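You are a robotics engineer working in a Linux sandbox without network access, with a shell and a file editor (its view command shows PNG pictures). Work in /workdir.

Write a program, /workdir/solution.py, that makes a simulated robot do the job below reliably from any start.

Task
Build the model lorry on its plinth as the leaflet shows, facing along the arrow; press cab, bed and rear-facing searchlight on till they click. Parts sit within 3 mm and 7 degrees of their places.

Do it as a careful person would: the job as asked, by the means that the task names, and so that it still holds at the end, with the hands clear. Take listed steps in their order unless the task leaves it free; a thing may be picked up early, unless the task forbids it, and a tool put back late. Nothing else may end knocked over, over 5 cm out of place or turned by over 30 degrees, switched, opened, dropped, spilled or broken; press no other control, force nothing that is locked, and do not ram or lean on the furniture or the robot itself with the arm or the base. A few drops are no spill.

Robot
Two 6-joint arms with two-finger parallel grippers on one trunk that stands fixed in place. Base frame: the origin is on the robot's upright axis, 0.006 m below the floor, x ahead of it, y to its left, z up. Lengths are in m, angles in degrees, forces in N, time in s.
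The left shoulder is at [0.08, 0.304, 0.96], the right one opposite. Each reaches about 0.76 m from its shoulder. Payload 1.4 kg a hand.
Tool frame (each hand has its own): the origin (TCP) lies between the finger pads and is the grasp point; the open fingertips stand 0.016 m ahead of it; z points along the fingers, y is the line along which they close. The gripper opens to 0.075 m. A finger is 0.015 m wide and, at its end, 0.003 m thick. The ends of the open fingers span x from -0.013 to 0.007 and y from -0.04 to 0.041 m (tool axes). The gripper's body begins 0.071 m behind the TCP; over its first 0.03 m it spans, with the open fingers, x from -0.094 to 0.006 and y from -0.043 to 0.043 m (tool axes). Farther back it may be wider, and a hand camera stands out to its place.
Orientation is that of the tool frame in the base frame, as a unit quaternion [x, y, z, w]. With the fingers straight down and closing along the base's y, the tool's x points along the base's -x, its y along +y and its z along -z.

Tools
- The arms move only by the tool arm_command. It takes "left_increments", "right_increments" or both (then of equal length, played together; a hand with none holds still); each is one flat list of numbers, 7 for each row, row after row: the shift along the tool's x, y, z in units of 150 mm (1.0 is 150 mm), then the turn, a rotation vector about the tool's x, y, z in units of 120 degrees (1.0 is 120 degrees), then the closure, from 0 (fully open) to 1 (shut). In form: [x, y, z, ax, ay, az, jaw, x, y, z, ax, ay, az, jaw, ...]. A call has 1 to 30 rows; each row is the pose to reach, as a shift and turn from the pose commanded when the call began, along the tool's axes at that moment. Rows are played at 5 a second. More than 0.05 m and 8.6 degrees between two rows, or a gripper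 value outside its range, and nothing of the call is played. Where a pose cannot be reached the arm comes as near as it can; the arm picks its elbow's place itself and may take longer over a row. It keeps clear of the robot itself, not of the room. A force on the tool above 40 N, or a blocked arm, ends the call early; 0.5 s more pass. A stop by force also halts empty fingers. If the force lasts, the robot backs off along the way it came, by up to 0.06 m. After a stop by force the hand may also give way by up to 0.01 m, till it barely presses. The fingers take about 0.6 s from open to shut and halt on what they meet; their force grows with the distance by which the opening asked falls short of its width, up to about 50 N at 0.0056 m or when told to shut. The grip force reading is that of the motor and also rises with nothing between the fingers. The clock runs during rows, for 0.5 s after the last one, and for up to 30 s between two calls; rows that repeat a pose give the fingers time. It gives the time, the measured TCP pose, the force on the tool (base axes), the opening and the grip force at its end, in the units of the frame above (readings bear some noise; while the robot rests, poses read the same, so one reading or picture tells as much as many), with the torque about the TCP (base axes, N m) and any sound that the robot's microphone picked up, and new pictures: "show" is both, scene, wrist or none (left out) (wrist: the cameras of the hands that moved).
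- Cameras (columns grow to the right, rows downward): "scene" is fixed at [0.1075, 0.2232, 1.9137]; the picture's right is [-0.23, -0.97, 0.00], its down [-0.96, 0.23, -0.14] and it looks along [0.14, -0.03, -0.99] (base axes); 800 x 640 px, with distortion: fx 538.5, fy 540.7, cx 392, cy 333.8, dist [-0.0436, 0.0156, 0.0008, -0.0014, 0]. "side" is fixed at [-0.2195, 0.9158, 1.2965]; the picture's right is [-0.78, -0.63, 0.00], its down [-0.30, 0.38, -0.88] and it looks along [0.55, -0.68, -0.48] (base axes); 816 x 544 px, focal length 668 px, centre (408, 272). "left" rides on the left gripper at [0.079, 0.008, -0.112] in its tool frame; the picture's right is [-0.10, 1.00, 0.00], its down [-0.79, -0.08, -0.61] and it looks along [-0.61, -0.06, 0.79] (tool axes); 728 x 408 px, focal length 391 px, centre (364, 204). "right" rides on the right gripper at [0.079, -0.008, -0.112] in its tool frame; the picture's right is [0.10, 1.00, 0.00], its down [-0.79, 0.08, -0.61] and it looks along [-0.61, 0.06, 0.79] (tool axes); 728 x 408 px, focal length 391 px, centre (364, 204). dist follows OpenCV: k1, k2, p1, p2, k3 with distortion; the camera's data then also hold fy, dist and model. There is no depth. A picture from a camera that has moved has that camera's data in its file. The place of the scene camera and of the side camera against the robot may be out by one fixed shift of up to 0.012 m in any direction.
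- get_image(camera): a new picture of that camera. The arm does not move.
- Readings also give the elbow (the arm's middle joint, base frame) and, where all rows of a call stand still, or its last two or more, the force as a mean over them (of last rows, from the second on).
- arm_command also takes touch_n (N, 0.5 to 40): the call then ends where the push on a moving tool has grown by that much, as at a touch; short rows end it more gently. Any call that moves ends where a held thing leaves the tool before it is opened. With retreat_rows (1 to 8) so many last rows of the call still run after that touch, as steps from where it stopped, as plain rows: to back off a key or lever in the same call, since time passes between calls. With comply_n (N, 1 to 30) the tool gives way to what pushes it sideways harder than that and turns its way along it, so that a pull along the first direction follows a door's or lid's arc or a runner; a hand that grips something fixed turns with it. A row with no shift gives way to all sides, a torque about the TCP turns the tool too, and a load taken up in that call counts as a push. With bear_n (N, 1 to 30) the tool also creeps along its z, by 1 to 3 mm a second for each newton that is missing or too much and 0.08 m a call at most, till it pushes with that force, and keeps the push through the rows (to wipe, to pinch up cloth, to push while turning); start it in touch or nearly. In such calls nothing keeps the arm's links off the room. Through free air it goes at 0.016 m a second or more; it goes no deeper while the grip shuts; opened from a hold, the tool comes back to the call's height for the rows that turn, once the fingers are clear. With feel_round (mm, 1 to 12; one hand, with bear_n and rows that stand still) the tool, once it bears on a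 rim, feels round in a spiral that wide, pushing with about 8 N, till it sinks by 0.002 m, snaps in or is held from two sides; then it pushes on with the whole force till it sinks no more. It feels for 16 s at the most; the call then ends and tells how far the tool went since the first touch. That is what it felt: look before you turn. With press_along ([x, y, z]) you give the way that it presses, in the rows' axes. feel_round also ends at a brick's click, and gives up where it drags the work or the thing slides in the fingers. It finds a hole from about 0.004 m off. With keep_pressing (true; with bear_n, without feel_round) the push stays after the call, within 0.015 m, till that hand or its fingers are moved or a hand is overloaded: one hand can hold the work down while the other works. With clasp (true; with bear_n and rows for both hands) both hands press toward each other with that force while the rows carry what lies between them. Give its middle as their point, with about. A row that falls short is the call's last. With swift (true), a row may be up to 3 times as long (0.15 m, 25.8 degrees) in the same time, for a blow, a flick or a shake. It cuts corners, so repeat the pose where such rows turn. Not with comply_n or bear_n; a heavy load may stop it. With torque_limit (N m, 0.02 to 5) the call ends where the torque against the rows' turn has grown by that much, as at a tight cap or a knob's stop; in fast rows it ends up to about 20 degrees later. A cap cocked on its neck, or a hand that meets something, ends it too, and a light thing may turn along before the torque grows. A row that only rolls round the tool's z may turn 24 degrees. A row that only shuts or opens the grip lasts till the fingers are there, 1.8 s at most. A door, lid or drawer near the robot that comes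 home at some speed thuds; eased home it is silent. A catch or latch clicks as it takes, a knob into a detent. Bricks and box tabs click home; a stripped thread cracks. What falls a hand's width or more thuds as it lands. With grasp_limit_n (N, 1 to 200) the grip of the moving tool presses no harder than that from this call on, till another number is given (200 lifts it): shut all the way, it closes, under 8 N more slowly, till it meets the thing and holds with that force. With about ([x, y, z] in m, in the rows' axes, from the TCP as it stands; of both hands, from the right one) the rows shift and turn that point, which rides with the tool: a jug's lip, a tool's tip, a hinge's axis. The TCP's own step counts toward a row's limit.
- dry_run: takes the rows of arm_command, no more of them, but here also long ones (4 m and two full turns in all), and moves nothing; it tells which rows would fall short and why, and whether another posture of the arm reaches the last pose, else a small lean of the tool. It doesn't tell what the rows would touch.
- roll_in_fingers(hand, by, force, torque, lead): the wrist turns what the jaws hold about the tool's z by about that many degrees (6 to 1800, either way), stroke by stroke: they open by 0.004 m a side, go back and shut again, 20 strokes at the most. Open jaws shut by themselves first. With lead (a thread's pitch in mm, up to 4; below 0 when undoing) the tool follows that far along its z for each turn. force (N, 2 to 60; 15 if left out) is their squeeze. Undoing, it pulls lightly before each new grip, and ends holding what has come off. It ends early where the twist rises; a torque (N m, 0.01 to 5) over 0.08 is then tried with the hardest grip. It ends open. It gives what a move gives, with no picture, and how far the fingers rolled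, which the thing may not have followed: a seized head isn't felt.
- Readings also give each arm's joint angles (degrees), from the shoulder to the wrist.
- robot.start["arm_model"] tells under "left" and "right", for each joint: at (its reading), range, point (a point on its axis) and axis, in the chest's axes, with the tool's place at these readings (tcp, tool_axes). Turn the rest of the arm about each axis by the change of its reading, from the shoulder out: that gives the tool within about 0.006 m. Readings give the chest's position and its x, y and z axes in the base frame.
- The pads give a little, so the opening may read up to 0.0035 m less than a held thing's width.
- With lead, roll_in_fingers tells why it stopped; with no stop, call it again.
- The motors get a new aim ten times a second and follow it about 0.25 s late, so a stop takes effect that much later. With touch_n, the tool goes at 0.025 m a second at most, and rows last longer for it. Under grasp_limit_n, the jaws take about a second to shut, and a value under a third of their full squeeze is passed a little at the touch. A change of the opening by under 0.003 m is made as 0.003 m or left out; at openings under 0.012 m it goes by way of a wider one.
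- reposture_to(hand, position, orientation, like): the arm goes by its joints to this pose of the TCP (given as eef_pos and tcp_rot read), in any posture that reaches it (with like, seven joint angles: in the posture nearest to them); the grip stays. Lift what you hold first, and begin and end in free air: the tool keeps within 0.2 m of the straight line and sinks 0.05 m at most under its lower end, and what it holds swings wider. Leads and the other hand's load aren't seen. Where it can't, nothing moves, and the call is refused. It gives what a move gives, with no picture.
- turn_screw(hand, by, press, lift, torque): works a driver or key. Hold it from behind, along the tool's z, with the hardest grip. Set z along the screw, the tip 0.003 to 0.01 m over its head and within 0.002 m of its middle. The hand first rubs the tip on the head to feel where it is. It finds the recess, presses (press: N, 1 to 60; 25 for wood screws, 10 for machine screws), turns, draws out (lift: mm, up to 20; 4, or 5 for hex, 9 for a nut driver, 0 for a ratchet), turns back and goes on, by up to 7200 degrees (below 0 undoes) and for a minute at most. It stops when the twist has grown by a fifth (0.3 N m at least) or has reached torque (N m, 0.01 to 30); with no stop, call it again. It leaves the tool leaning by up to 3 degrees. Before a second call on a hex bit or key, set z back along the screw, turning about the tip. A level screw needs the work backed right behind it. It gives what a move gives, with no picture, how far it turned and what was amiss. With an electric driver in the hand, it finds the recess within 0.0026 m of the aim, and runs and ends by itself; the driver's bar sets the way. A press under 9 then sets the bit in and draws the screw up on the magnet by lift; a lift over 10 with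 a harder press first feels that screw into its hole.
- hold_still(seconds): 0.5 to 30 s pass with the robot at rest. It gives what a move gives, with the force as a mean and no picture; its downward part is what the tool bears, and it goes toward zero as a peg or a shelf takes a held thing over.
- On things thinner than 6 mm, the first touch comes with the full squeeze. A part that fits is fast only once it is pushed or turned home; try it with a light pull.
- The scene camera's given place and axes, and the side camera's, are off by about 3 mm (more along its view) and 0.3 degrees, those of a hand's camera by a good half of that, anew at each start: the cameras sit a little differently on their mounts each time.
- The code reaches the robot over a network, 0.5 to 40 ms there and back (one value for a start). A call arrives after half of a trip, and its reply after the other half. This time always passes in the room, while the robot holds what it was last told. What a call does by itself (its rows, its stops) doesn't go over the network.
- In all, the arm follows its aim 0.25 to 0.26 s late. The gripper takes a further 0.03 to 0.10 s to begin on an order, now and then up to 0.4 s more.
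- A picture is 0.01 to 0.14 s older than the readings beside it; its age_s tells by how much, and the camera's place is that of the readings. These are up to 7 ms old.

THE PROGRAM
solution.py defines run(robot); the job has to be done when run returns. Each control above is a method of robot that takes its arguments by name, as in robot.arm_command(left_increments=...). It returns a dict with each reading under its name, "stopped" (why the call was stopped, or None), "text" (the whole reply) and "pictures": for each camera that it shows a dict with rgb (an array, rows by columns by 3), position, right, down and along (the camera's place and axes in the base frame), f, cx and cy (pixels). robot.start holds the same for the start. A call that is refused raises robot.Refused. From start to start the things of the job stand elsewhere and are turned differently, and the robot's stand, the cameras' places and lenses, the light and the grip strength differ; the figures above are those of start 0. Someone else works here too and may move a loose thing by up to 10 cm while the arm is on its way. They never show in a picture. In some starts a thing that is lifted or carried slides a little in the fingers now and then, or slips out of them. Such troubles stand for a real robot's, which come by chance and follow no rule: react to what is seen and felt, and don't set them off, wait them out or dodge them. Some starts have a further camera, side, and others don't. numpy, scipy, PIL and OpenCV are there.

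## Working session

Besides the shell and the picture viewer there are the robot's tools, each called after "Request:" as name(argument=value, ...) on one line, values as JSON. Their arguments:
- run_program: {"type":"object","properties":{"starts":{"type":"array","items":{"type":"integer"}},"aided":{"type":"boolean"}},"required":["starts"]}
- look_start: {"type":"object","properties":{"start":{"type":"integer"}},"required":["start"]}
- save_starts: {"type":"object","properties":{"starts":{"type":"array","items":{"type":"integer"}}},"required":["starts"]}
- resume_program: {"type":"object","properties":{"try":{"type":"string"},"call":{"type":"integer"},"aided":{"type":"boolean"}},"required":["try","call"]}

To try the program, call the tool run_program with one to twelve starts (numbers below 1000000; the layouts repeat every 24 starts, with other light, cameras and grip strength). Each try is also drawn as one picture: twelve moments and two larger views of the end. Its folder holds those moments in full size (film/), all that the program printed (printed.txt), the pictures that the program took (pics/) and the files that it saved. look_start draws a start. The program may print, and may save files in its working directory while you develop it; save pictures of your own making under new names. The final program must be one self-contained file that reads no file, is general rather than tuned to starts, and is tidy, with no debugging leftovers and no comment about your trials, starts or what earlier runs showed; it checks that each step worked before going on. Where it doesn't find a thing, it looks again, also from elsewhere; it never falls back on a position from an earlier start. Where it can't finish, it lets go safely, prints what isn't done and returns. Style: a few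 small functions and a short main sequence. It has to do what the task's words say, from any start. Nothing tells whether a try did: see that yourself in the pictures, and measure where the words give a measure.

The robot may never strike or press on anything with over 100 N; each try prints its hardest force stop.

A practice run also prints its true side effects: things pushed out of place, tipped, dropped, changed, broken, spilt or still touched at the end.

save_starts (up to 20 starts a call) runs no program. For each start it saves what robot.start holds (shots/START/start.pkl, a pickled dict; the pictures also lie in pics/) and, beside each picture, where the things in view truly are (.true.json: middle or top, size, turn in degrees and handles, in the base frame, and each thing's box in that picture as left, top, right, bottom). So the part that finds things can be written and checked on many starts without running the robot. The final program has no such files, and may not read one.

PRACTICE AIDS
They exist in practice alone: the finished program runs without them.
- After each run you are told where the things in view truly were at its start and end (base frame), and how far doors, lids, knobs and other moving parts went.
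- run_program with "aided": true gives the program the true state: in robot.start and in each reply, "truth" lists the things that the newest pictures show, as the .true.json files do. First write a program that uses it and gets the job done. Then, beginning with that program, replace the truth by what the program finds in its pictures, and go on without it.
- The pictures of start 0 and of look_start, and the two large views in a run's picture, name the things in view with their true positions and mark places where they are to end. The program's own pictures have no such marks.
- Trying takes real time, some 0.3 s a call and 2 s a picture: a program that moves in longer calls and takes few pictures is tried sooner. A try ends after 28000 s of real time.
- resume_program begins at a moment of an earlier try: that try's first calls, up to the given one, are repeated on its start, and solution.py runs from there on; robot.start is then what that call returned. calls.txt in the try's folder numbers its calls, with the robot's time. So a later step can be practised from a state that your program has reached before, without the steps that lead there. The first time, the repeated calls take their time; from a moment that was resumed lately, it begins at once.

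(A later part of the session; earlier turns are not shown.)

```bash
cd /workdir && sed -n 561,1120p solution.py
```

```text
        squares = [(286.4 - 21.2 * row, 199.5 - 21 * column, 0) for row, column in np.ndindex(ink.shape)]
        return apply(T, squares), (ink - ink.mean()).ravel()

    def scores(self, pattern, T, steps):
        points, ink = pattern
        seen, _, visible = self.at(self.sights(points, T, steps))
        light = seen[..., 0] * visible
        light -= visible * (light.sum(1) / (visible.sum(1) + 1e-3))[:, None]
        return -light @ ink / (norm(light, axis=1) + 2) / norm(ink)

    def polish(self, T):
        T, score = self.climb(T, lying(4, 2), 100)
        return T, score ** 2


def outline(picture, bodies, others, most=700):
    """Points on the bodies' visible edges, the normals in the picture and the colours on either side."""
    edges = []
    for shape, T in bodies:
        front = shape.sides @ np.r_[apply(inv(T), picture.eye), 1] > 0
        sharp = (shape.sides[:, 0, :3] * shape.sides[:, 1, :3]).sum(1) < 0.5
        edges.append(apply(T, shape.edges[(front[:, 0] != front[:, 1]) | (front[:, 0] & sharp)]))
    edges = np.concatenate(edges)
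    ends = edges - picture.eye
    ends /= norm(ends, axis=2, keepdims=True)
    run = np.r_[0, np.cumsum(norm(ends[:, 1] - ends[:, 0], axis=1) * picture.f[0] + 1e-9)]
    at = np.interp(np.arange(0.5, run[-1], max(1.5, run[-1] / most / 3)), run, np.arange(len(run)))
    along = np.diff(edges[at.astype(int)], axis=1)[:, 0]
    points = edges[at.astype(int), 0] + along * (at % 1)[:, None]
    pixels = picture.project(points)
    keep = picture.inside(pixels)
    reach = norm(points[keep] - picture.eye, axis=1)
    keep[keep] = cast(bodies + others, picture.eye, (points[keep] - picture.eye) / reach[:, None])[0] > reach - 0.4
    points, pixels, along = points[keep], pixels[keep], along[keep]
    tangent = picture.project(points + 0.1 * along / norm(along, axis=1)[:, None]) - pixels
    normal = tangent[:, ::-1] * (1, -1) / (norm(tangent, axis=1)[:, None] + 1e-12)
    beside = np.concatenate([pixels - 1.2 * normal, pixels + 1.2 * normal])
    colours = cast(bodies + others, picture.eye, picture.rays(beside))[1].reshape(2, -1, 3)
    keep = norm(tone(colours[0]) - tone(colours[1]), axis=1) > 0.7
    return points[keep], normal[keep], colours[:, keep]


def edge_scores(picture, pixels, normal, colours, reach):
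    """How well each place along the normals matches the expected edge, and the exact offsets of the peaks."""
    steps = np.arange(-reach - 2, reach + 3)
    line = pixels[:, None] + steps[:, None] * normal[:, None]
    aside = (normal[:, ::-1] * (1, -1))[:, None]
    seen = sum(picture.sample(line + k * aside) for k in (-1, 0, 1)) / 3
    colours = colours * np.clip(np.median(seen.mean((1, 2)) / colours.mean((0, 2))), 0.55, 1.1)
    change = colours[1] - colours[0]
    size = norm(change, axis=1)[:, None]
    slope = np.einsum("nkc,nc->nk", seen[:, 2:] - seen[:, :-2], change / size)
    a, b, c = slope[:, :-2], slope[:, 1:-1], slope[:, 2:]
    tones = tone(seen)
    match = [0.15 + 0.85 * likeness(t, tone(k)[:, None]) for t, k in zip((tones[:, :-4], tones[:, 4:]), colours)]
    score = np.clip((b - 0.015) / (0.35 * size + 0.03), 0, 1) * match[0] * match[1] * ((b >= a) & (b > c))
    return score, steps[2:-2] + np.clip((c - a) / np.maximum(2 * (2 * b - a - c), 1e-6), -0.5, 0.5)


class Edges:
    """The edges of rigidly joined (shape, pose in T) members that a camera sees, and how a step of T moves them."""

    def __init__(self, picture, members, T, others, most=700):
        self.points, self.normal, self.colours = outline(picture, [(s, T @ local) for s, local in members], list(others), most)
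        self.pixels = picture.project(self.points)
        slide = np.stack([((picture.project(self.points + 0.1 * axis) - self.pixels) * self.normal).sum(1) * 10 for axis in (X, Y, Z)], 1)
        self.motion = np.c_[slide, np.cross(self.points - T[:3, 3], slide)]
        self.worth = np.clip((norm(tone(self.colours[0]) - tone(self.colours[1]), axis=1) - 0.7) / 2, 0.1, 1)


class Fit:
    """Refines the pose T of members from their edges in a picture; the score is the share of them that it finds."""
    TRIALS = np.random.default_rng(1).normal(size=(1500, 6)) * np.linspace(0, 1.6, 1500)[:, None] ** 0.5

    def __init__(self, picture, members, guess, cov, others):
        self.T, self.cov, self.score, self.count = guess, cov, 0.0, 0
        self.info, self.prior = np.zeros((6, 6)), np.linalg.inv(cov)
        for _ in range(4):
            edges = Edges(picture, members, self.T, others)
            J, strayed = edges.motion, between(guess, self.T)
            if len(J) < 12:
                self.score = 0.0
                return
            reach = int(np.clip(4 * np.sqrt(np.percentile(((J @ cov) * J).sum(1), 90)) + 2, 3, 45))
            score, offset = edge_scores(picture, edges.pixels, edges.normal, edges.colours, reach)
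            some = slice(None, None, len(J) // 250 + 1)
            step = self.explore(J[some], score[some], edges.worth[some], strayed) if reach > 4 else np.zeros(6)
            step = self.descend(J, score, offset, edges.worth, step, strayed)
            if np.mean((J @ step) ** 2) < 0.64:
                break

    def explore(self, J, score, worth, strayed):
        """The best of many trial steps, each drawn toward the edges near it."""
        reach, rows, prior = score.shape[1] // 2 + 8, np.arange(len(J)), 0.001 * self.prior
        score = np.pad(np.minimum(2 * score, 1), ((0, 0), (8, 8))).astype(np.float32)
        places, squares = np.arange(-reach, reach + 1, dtype=np.float32), (J[:, :, None] * J[:, None]).reshape(-1, 36)

        def index(steps):
            return rows, np.clip(np.rint(steps @ J.T).astype(int) + reach, 0, 2 * reach)

        def ranked(steps):
            return steps[np.argsort((((steps + strayed) @ prior) * (steps + strayed)).sum(1) - votes[index(steps)].sum(1))]

        best, settled = np.zeros(6), 0
        for widest in (max(reach / 5 - 1.5, 1.5), 1.5):
            steps = best + self.TRIALS @ np.linalg.cholesky(np.linalg.inv(self.prior + settled)).T
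            for width in np.geomspace(widest, 1, 4):
                kernel, spring = np.exp(-0.5 * ((places - places[:, None]) / width) ** 2), 2 * width ** 2 * prior
                votes = score @ kernel + 1e-6
                votes, target = np.minimum(votes, 1) * worth[:, None] / worth.sum(), (score * places) @ kernel / votes
                steps = ranked(steps)[:40]
                for _ in range(2):
                    at = index(steps)
                    pull = (votes[at] * target[at]) @ J - spring @ strayed
                    steps = np.linalg.solve((votes[at] @ squares).reshape(-1, 6, 6) + spring, pull[..., None])[..., 0]
            best = ranked(np.r_[steps, [best]])[0]
            settled = 2 * (votes[index(best)] @ squares).reshape(6, 6)
        return best

    def descend(self, J, score, offset, worth, step, strayed):
        rows = np.arange(len(J))
        for width in np.geomspace(1.6, 0.8, 6):
            miss = offset - (J @ step)[:, None]
            vote = score / (1 + (miss / width) ** 2) ** 2
            best = vote.argmax(1)
            weight = vote[rows, best] * min(1, 100 / len(J))
            self.info = (J.T * weight) @ J
            self.cov = np.linalg.inv(self.info + self.prior)
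            step = self.cov @ ((J.T * weight) @ offset[rows, best] - self.prior @ strayed)
        self.T, self.count = nudged(self.T, step), worth.sum()
        self.score = np.average(np.minimum(3 * (score / (1 + (miss / 1.2) ** 4)).max(1), 1), weights=worth)
        return step


# ---------------------------------------------------------------- what is known, and how well

class Belief:
    """One Kalman filter over the poses of all things, the cameras' mounts and the arms' errors."""

    def __init__(self):
        self.cov, self.frames = np.zeros((0, 0)), []

    def add(self, cov):
        self.cov = block_diag(self.cov, cov)
        return slice(len(self.cov) - len(cov), len(self.cov))

    def fade(self, slot, kept, cov):
        self.cov[slot] *= kept
        self.cov[:, slot] *= kept
        self.cov[slot, slot] += cov

    def relative(self, frame, other):
        """How the errors move a frame as seen from another, and the covariance of that step."""
        H = frame.motion(frame.T[:3, 3]) - other.motion(frame.T[:3, 3])
        return H, H @ self.cov @ H.T

    def absorb(self, H, info, pull, noise):
        gain = self.cov @ H.T @ np.linalg.inv(np.eye(len(H)) + info @ (H @ self.cov @ H.T + noise))
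        self.cov -= gain @ info @ H @ self.cov
        self.cov = (self.cov + self.cov.T) / 2
        for frame in self.frames:
            frame.correct(gain @ pull)


class Frame:
    """An uncertain pose that rides on a parent frame."""

    def __init__(self, belief, parent, local, cov):
        self.belief, self.parent, self.local, self.slot = belief, parent, local, belief.add(cov)
        belief.frames.append(self)

    @property
    def carrier(self):
        return self.parent.T if self.parent else SAME

    @property
    def T(self):
        return self.carrier @ self.local

    def motion(self, pivot):
        H = self.parent.motion(pivot) if self.parent else np.zeros((6, len(self.belief.cov)))
        H[:, self.slot] += lever(pivot - self.T[:3, 3]) @ np.kron(np.eye(2), self.carrier[:3, :3])
        return H

    def correct(self, errors):
        self.local = nudged(self.local, errors[self.slot])

    def loosen(self, cov):
        self.belief.fade(self.slot, 1, cov)

    def attach(self, parent, T, cov):
        self.parent, self.local = parent, inv(parent.T) @ T
        self.belief.fade(self.slot, 0, cov)


@contextlib.contextmanager
def supposing(places):
    """For the while, frames have these (parent, local pose) pairs."""
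    kept = {frame: (frame.parent, frame.local) for frame in places}
    try:
        for frame, place in places.items():
            frame.parent, frame.local = place
        yield
    finally:
        for frame, place in kept.items():
            frame.parent, frame.local = place


class Thing(Frame):
    """A thing of some kind; it has no parent while its place is unknown."""

    def __init__(self, belief, kind):
        super().__init__(belief, None, kind.rests[0], np.zeros((6, 6)))
        self.kind, self.shape, self.name = kind, kind.shape, kind.name
        self.home, self.missed_at, self.astray, self.lost_at = None, [], False, np.array([450, 0])

    def lose(self):
        self.lost_at = self.lost_at if self.astray else self.centre[:2]
        self.local, self.parent, self.astray = self.T, None, True

    @property
    def centre(self):
        return apply(self.T, self.shape.hull.centre)

    @property
    def corners(self):
        return apply(self.T, self.shape.hull.points)

    def like(self, T):
        """Of the poses that look the same as its own, the one that is turned most like T."""
        poses = self.T @ self.kind.twins
        return poses[np.einsum("nij,ij->n", poses[:, :3, :3], T[:3, :3]).argmax()]

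    @property
    def rest(self):
        """The way of lying that is nearest to its pose."""
        return max(self.kind.rests, key=lambda rest: ((self.T @ self.kind.twins)[:, 2, :3] @ rest[2, :3]).max())


# ---------------------------------------------------------------- the arms

LIMITS = np.radians([[-148, -88, 14, -88, -88, -118], [148, 118, 175, 88, 88, 118]])
AXES = (2, 1, 1, 1, 0, 2)
READ_AT_ZERO = (0, 0, 0, 0, 90, 0)
LINKS = np.array([(0, 0, 0), (20, 0, 0), (0, 0, 264), (-60, 0, 245), (0, 0, 74), (0, 0, 0)], float)
TCP = np.array([44, 0, 166.4])
LINK_WEIGHTS = (14, 10, 4.5, 4, 7.5)
STIFFNESS = np.array([80, 80, 80, 10, 10, 10]) * 1000.0
BACKLASH = np.radians([0.14, 0.02, 0.02, 0.05, 0.05, 0.04])
GIVE = np.array([0.05, 0.04, 0.04, 0.06, 0.06, 0.05])
FRICTION = np.radians([0.42, 0.4, 0.38, 0.75, 0.88, 0.8])
LOAD_FRICTION = np.radians([0, 0.107, 0.107, 0.35, 0.4, 0])
LOAD_DROOP = np.radians([0, 0.027, 0.027, 0.2, 0.5, 0])
SCATTER = np.radians([0.1, 0.4, 0.25, 0.15, 0.15, 0.15])
FINGER_SECTIONS = [(16, (-7, 5), 3), (0, (-17, 6), 7), (-28, (-38, 7), 12), (-55, (-90, 8), 22), (-69, (-98, 8), 23)]
FINGERS = [Shape([Solid([(x, s * y, z) for z, xs, thick in ends for x in xs for y in (0, thick)], BLACK)
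                  for ends in zip(FINGER_SECTIONS, FINGER_SECTIONS[1:])]) for s in (1, -1)]
HAND = Shape([box((-94, 8), both(48), (-84, -63), BLACK), lathe([(30, -197), (30, -84)], BLACK, shift(-44), 8),
              box((-20, 75), both(10), (-127, -118), BLACK),
              box(both(12.5), both(19), both(11), BLACK, shift(87.5, 0, -124) @ turn(Y, -38))])
LIMBS = {1: Shape([box(both(40), both(45), (-40, 304), WHITE)]),
         2: Shape([box((-98, -24), both(38), (-10, 280), WHITE), box((-98, 40), both(45), (-40, 70), BLACK)]),
         3: Shape([box((-85, 32), both(36), (-32, 106), BLACK)])}
STAND = Shape([box((-80, 158), both(445), (795, 862), BLACK), box((-85, 5), both(45), (862, 1500), BLACK)]
              + [box(both(42, 60), both(42, y), (862, 960), BLACK) for y in both(300)])
TRUNK = Shape(STAND.solids + [box((18, 130), both(50, y), (960, 1100), BLACK) for y in both(300)])


def hand_bodies(tool, gap):
    return [(finger, tool @ shift(0, s * gap / 2)) for finger, s in zip(FINGERS, (1, -1))] + [(HAND, tool)]


def link_poses(base, joints):
    """Poses of the six links and of the tool, for any array of joint angles."""
    T, poses = shift(*base), []
    for k, axis in enumerate(AXES):
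        step = np.tile(shift(*LINKS[k]), joints.shape[:-1] + (1, 1))
        a, b = (axis + 1) % 3, (axis + 2) % 3
        step[..., a, a] = step[..., b, b] = np.cos(joints[..., k])
        step[..., b, a], step[..., a, b] = np.sin(joints[..., k]), -np.sin(joints[..., k])
        T = T @ step
        poses.append(T)
    return poses + [T @ shift(*TCP)]


def joints_for(base, tools):
    """Joint angles with the elbow up for any array of tool poses; out of reach, the elbow is past its limit."""
    wrist = tools[..., :3, 3] - tools[..., :3, :3] @ TCP - base
    swing = np.arctan2(wrist[..., 1], wrist[..., 0])
    cos, sin = np.cos(swing)[..., None], np.sin(swing)[..., None]
    out, across = cos * tools[..., 0, :3] + sin * tools[..., 1, :3], cos * tools[..., 1, :3] - sin * tools[..., 0, :3]
    pitch = np.arctan2(-out[..., 2], -tools[..., 2, 2]) + np.pi
    r = norm(wrist[..., :2], axis=-1) - LINKS[1, 0] - LINKS[4, 2] * np.sin(pitch)
    z = wrist[..., 2] - LINKS[4, 2] * np.cos(pitch)
    upper, fore = LINKS[2, 2], norm(LINKS[3])
    bend = np.arccos(np.clip((r * r + z * z - upper ** 2 - fore ** 2) / (2 * upper * fore), -1, 1))
    shoulder = np.arctan2(r, z) - np.arctan2(fore * np.sin(bend), upper + fore * np.cos(bend))
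    elbow = bend - np.arctan2(LINKS[3, 0], LINKS[3, 2])
    return np.stack([swing, shoulder, elbow, pitch - shoulder - elbow, -np.arcsin(np.clip(across[..., 2], -1, 1)),
                     np.arctan2(across[..., 0], across[..., 1])], -1)


def twists(links, pivot):
    """The step about the pivot that each joint makes as it turns, as the columns of a matrix."""
    axes = np.stack([link[..., :3, axis] for link, axis in zip(links, AXES)], -2)
    places = np.stack([link[..., :3, 3] for link in links[:6]], -2)
    return np.concatenate([np.cross(axes, pivot[..., None, :] - places), axes], -1).swapaxes(-1, -2)


def weight_torques(links):
    torques = 0
    for k, weight in enumerate(LINK_WEIGHTS, 1):
        middle = (links[k][..., :3, 3] + links[k + 1][..., :3, 3]) / 2
        torques -= weight / 1000 * twists(links, middle)[..., 2, :] * (np.arange(6) <= k)
    return torques


def leeway(joints):
    """Degrees by which each joint stays inside its range."""
    return np.degrees(np.minimum(joints - LIMITS[0], LIMITS[1] - joints))


class Trouble(Exception):
    """A step did not work."""


class Barred(Trouble):
    """The robot would not follow a way."""


class Hidden(Trouble):
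    """A place cannot be looked at."""


class Arm(Frame):
    """The frame is the tool's true pose: the read joints, their learnt errors, and a little slack."""
    SLACK = spread(0.8, 0.16)
    SUBSETS = np.array(list(itertools.product((0, 1), repeat=6)))[1:]

    def __init__(self, belief, robot, side):
        super().__init__(belief, None, SAME, self.SLACK)
        self.robot, self.side, self.outward, self.partner = robot, side, 1 if side == "left" else -1, None
        self.base = np.array([60, 300 * self.outward, 960.0])
        self.mirror = np.array([-self.outward, 1, 1, 1, -self.outward, -self.outward])
        sizes = np.r_[np.radians([4, 0.9, 0.9, 2.8, 2.5, 2.8, 0.001, 0.03, 0.03, 0.1, 0.15, 0.2]), 15, 15, 15, np.radians([1, 1.5, 4.5])]
        self.error_slot = belief.add(np.diag(sizes ** 2))
        self.errors = np.r_[np.zeros(6), np.radians([0, 0.03, 0.03, 0.48, 0.4, 0.4]), np.zeros(6)]
        self.roughness, self.trim = np.ones(6), np.zeros(6)
        self.read = self.aim = self.taken_up = self.reading(robot.start)
        self.jaw, self.opening, self.clicked, self.caution, self.mishaps = 0.0, WIDEST, False, 1, []
        self.note(robot.start)
        self.lens = Picture(robot.start["pictures"][side])
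        self.camera = Frame(belief, self, inv(link_poses(self.base, self.read)[-1]) @ self.lens.T, spread((1.6, 1.2, 2.2), 0.2))
        self.assume_calibrated()

    def assume_calibrated(self):
        """With the fingers straight down, the errors leave the fingertips within some millimetres of the reading."""
        for x, y in itertools.product((220, 400), (-220, 150)):
            tool = shift(*self.base + (x, y * self.outward, -130)) @ turn(Y, 180)
            joints, H = joints_for(self.base, tool), np.zeros((3, len(self.belief.cov)))
            H[:, self.error_slot] = self.jacobian(joints, tool[:3, 3])[:3] @ self.misreading(joints)[1]
            self.belief.absorb(H, np.eye(3) / 6 ** 2, -H[:, self.error_slot] @ self.errors / 6 ** 2, np.zeros((3, 3)))

    def misreading(self, joints, towards=1, rounds=2):
        """True less read angles, from the read ones (towards 1) or the true ones (-1), and its slope by the errors.

        The errors are each joint's zero, its sag under weight, and a shift and turn of the whole arm. The joints
        stand in for that shift and turn, but by no more than a limit, which tells near full stretch.
        """
        sag = np.eye(6) * weight_torques(link_poses(self.base, joints))[..., None]
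        own, whole = self.errors[:6] + sag @ self.errors[6:12], 0
        for _ in range(rounds):
            links = link_poses(self.base, np.maximum(joints + towards * whole / 2 + min(towards, 0) * own, LIMITS[0] + 0.03))
            slope = np.linalg.inv(twists(links, self.base))
            whole = slope @ self.errors[12:]
            size = np.maximum(norm(whole, axis=-1, keepdims=True) / 0.19, 1)
            whole = whole / size
        unit = whole * (size > 1) / 0.19
        slope = (slope - unit[..., None] * (unit[..., None, :] @ slope)) / size[..., None]
        return own + whole, np.concatenate([np.eye(6) + 0 * sag, sag, slope], -1)

    def room(self, joints):
        """Degrees by which both the true and the read angles stay inside their ranges."""
        room = leeway(joints)
        some = room.min(-1) > 0
        room[some] = np.minimum(room[some], leeway(joints[some] - self.misreading(joints[some], -1, 1)[0]))
        return room

    def jacobian(self, joints, pivot):
        return twists(link_poses(self.base, joints), pivot)

    def drag(self, joints):
        """By how much each joint trails its aim, and the aim less the reading at which it is at ease; both grow with its load."""
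        load = weight_torques(link_poses(self.base, joints))
        return self.roughness * (FRICTION + LOAD_FRICTION * np.abs(load)), self.trim - LOAD_DROOP * load

    def strength(self, tool):
        """The hardest downward push, up to what is of use, that the soft joints bear at a tool pose."""
        return min(34, 0.27 / np.abs(self.jacobian(joints_for(self.base, tool), tool[:3, 3])[2] / STIFFNESS).max())

    def reading(self, reply):
        """The joint angles, refined by the finer reading of the tool."""
        get = lambda name: np.array(reply[f"{self.side}_{name}"])
        read = np.radians(np.delete(get("joint angles"), 2) - READ_AT_ZERO) * self.mirror
        tool = pose(Rotation.from_quat(get("tcp_rot")).as_matrix(), 1000 * get("eef_pos"))
        J = self.jacobian(read, tool[:3, 3])
        weighted = J.T @ np.linalg.inv(spread(0.13, 0.045))
        miss = between(link_poses(self.base, read)[-1], tool)
        return read + np.linalg.solve(weighted @ J + np.eye(6) / np.radians(0.035) ** 2, weighted @ miss)

    def note(self, reply):
        read = self.reading(reply)
        kept = np.exp(-(np.degrees(norm(read - self.read)) + 0.2) / 50)
        self.local = nudged(SAME, kept * between(SAME, self.local))
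        self.belief.fade(self.slot, kept, (1 - kept ** 2) * self.SLACK)
        coasted = np.abs(read - self.read) > 0.08
        self.read, self.gap = read, 1000 * float(reply[f"{self.side}_finger_gap"])
        self.friction, self.bias = self.drag(read)
        self.taken_up = np.where(coasted, read, np.clip(self.taken_up, read - BACKLASH, read + BACKLASH))
        self.clicked |= any(sound in reply["text"].partition("heard")[2] for sound in ("snap", "click"))
        self.correct(np.zeros(len(self.belief.cov)))

    def correct(self, errors):
        super().correct(errors)
        self.errors = self.errors + errors[self.error_slot]
        self.misread, self.terms = self.misreading(self.read)
        self.joints = self.taken_up - GIVE * (self.aim - self.read) + self.misread
        self.links = link_poses(self.base, self.joints)

    @property
    def carrier(self):
        return self.links[-1]

    def motion(self, pivot):
        H = super().motion(pivot)
        H[:, self.error_slot] = self.jacobian(self.joints, pivot) @ self.terms
        return H

    @contextlib.contextmanager
    def imagined_at(self, tool, gap):
        kept, self.links, self.gap = (self.links, self.gap), link_poses(self.base, joints_for(self.base, tool)), gap
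        try:
            yield
        finally:
            self.links, self.gap = kept

    def bodies(self):
        return hand_bodies(self.T, self.gap) + [(shape, self.links[k]) for k, shape in LIMBS.items()]

    def play(self, aims):
        """Sends joint aims as rows of tool poses, with more rows where the steps are too long."""
        rows = [self.aim]
        for aim in np.clip(aims, LIMITS[0] + 0.005, LIMITS[1] - 0.005):
            mm, degrees = apart(*link_poses(self.base, np.array([rows[-1], aim]))[-1])
            rows += list(np.linspace(rows[-1], aim, int(max(mm / 42, degrees / 7.5, np.abs(aim - rows[-1]).max() / 0.14)) + 2)[1:])
        while len(rows) > 1:
            tools = link_poses(self.base, np.array(rows[:31]))[-1]
            steps = [np.r_[T[:3, 3] / 150, np.degrees(rotvec(T)) / 120, self.jaw] for T in inv(tools[0]) @ tools[1:]]
            steps = list(itertools.takewhile(lambda step: norm(step[3:6]) < 1.25, steps))
            order = {f"{self.side}_increments": np.ravel(steps).tolist()}
            if "fall short" in self.robot.dry_run(**order)["text"]:
                if self.read[2] < 0.45:
                    self.aim_afresh()
                raise Barred(f"the {self.side} arm would not get there")
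            reply = self.robot.arm_command(**order)
            rows = rows[len(steps):]
            fell_short = "out of reach" in reply["text"]
            self.moved(reply, self.reading(reply) if fell_short else rows[0])
            if reply["stopped"]:
                raise Trouble(f"the {self.side} arm was stopped: {reply['stopped']}")
            if fell_short:
                self.aim_afresh()
                raise Barred(f"the {self.side} arm did not get there")

    def moved(self, reply, aim):
        """Notes where a move has left the arm and its aim; a stop aims both arms at where they are."""
        for arm in (self, self.partner) if reply["stopped"] else (self,):
            arm.aim = arm.reading(reply) if reply["stopped"] else aim
            arm.note(reply)

    def aim_afresh(self):
        """Gives the joints an aim outright; an elbow near full stretch, from where rows are not followed, bends a little."""
        aim = self.read + self.bias + max(0.55 - self.read[2], 0) * np.array([0, -0.65, 1, -0.35, 0, 0])
        tool, like = link_poses(self.base, aim)[-1], np.insert(np.degrees(aim * self.mirror) + READ_AT_ZERO, 2, 0)
        with contextlib.suppress(self.robot.Refused):
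            reply = self.robot.reposture_to(hand=self.side, position=(tool[:3, 3] / 1000).tolist(), like=like.tolist(),
                                            orientation=Rotation.from_matrix(tool[:3, :3]).as_quat().tolist())
            self.moved(reply, aim)

    def lead(self, reads, ahead):
        """Leads the joints through these readings, each one ahead by that share of its friction, and then takes the load off."""
        friction, bias = self.drag(reads)
        ways = np.tanh(np.diff(np.r_[[self.read], reads], axis=0) / np.radians(0.04))
        aims = reads + bias + ways * ahead * friction
        self.play([*aims, aims[-1], reads[-1] + bias[-1]])

    def follow(self, path):
        self.lead(path - self.misreading(path, -1)[0], 0.93)

    def glide(self, goal, step=10):
        """Moves the tool along a straight line."""
        start, way = self.T, between(self.T, goal)
        count = int(max(norm(way[:3]), 150 * norm(way[3:])) / step) + 1
        path = joints_for(self.base, np.array([nudged(start, way * (k + 1) / count) for k in range(count)]) @ inv(self.local))
        if leeway(path).min() < -4:
            raise Trouble(f"the {self.side} arm does not reach")
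        self.follow(path)

    def settle(self, goal, weights, tries=12):
        """Steps as few joints as will do till the weighted miss is below 1; returns the number of steps.

        What the steps tell of the joints' friction is kept only if nothing held the tool off its goal.
        """
        extra, known = np.zeros(6), (self.roughness, self.trim)
        for count in range(tries):
            miss = weights @ between(self.T, goal)
            if norm(miss) < 1 + 0.04 * count or extra.max() > 0.7:
                break
            slope = np.eye(6) + (self.misreading(self.read + 0.01 * np.eye(6))[0] - self.misread).T / 0.01
            A = (weights @ self.jacobian(self.joints, self.T[:3, 3]) @ slope) * self.SUBSETS[:, None]
            steps = np.linalg.solve(A.swapaxes(1, 2) @ A + 30 * np.eye(6), A.swapaxes(1, 2)) @ miss
            cramped = (leeway(self.read + 1.2 * steps) < np.minimum(leeway(self.read), (1, 1, 7, 1, 1, 1))).any(1)
            left = norm(miss - np.einsum("sij,sj->si", A, steps), axis=1) + 3 * cramped
            step = steps[(norm(A * SCATTER, axis=(1, 2)) + left + 20 * np.maximum(left - 0.75 - 0.03 * count, 0)).argmin()]
            step, before = step / max(np.abs(step).max() / 0.06, 1) * (np.abs(step) > 1e-6), self.read
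            step += (step != 0) * (self.taken_up - self.read + np.sign(step) * BACKLASH)
            self.lead((before + step)[None], 1 + extra)
            stuck, short = np.abs(self.read - before) < 0.3 * np.abs(step), before + step - self.read
            telling = (step != 0) & ~stuck & (np.abs(short) < 1.2 * self.friction).all()
            short = np.clip(short + np.sign(step) * extra * self.friction, -0.01, 0.01) * telling
            self.trim = np.clip(self.trim + 0.2 * short, -0.4 * self.friction, 0.4 * self.friction)
            self.roughness = np.clip(self.roughness + 0.15 * short * np.sign(step) / self.friction, 0.7, 1.4)
            extra = np.where(stuck, extra + 0.2, 0)
        if norm(miss) > 3:
            self.roughness, self.trim = known
        return count

    def sink(self, mm, shakes=0):
        """Lowers the tool by the shoulder alone, so that its way is known exactly; the wrist may shake more and more."""
        high = self.read + self.bias
        high[1] = max(high[1] + self.friction[1], self.aim[1])
        low = high + np.eye(6)[1] * mm / abs(self.jacobian(self.joints, self.T[:3, 3])[2, 1])
        if shakes:
            wobble = [(0, 0, 0, np.cos(a), np.sin(a), np.sin(1.7 * a)) for a in 0.85 * np.arange(shakes)]
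            self.play([*np.linspace(high, low, shakes) + np.linspace(1.4, 2.8, shakes)[:, None] * self.friction * wobble, low, low])
        else:
            self.play([*np.linspace(self.aim, low, 5)[2:], low])

    def bear(self, goal, forces):
        """Aims at the goal and pushes on what is there with each of the forces in turn."""
        way = joints_for(self.base, goal @ inv(self.local)) - self.joints
        share = np.minimum(np.arange(1, len(forces) + 1) / min(len(forces), 4), 1)[:, None]
        push = forces @ self.jacobian(self.joints, apply(self.T, (-1, 0, 8)))[:3] / STIFFNESS
        unloaded = self.joints - self.misread
        self.play(unloaded + self.bias + share * way + np.tanh(way / np.radians(0.2)) * self.friction + (1 + GIVE) * push)

    def relax(self):
        for _ in range(1 + (np.abs(self.aim - self.read).max() > 0.08)):
            self.play(np.linspace(self.aim, self.read + self.bias - GIVE * (self.aim - self.read), 4)[1:])
```

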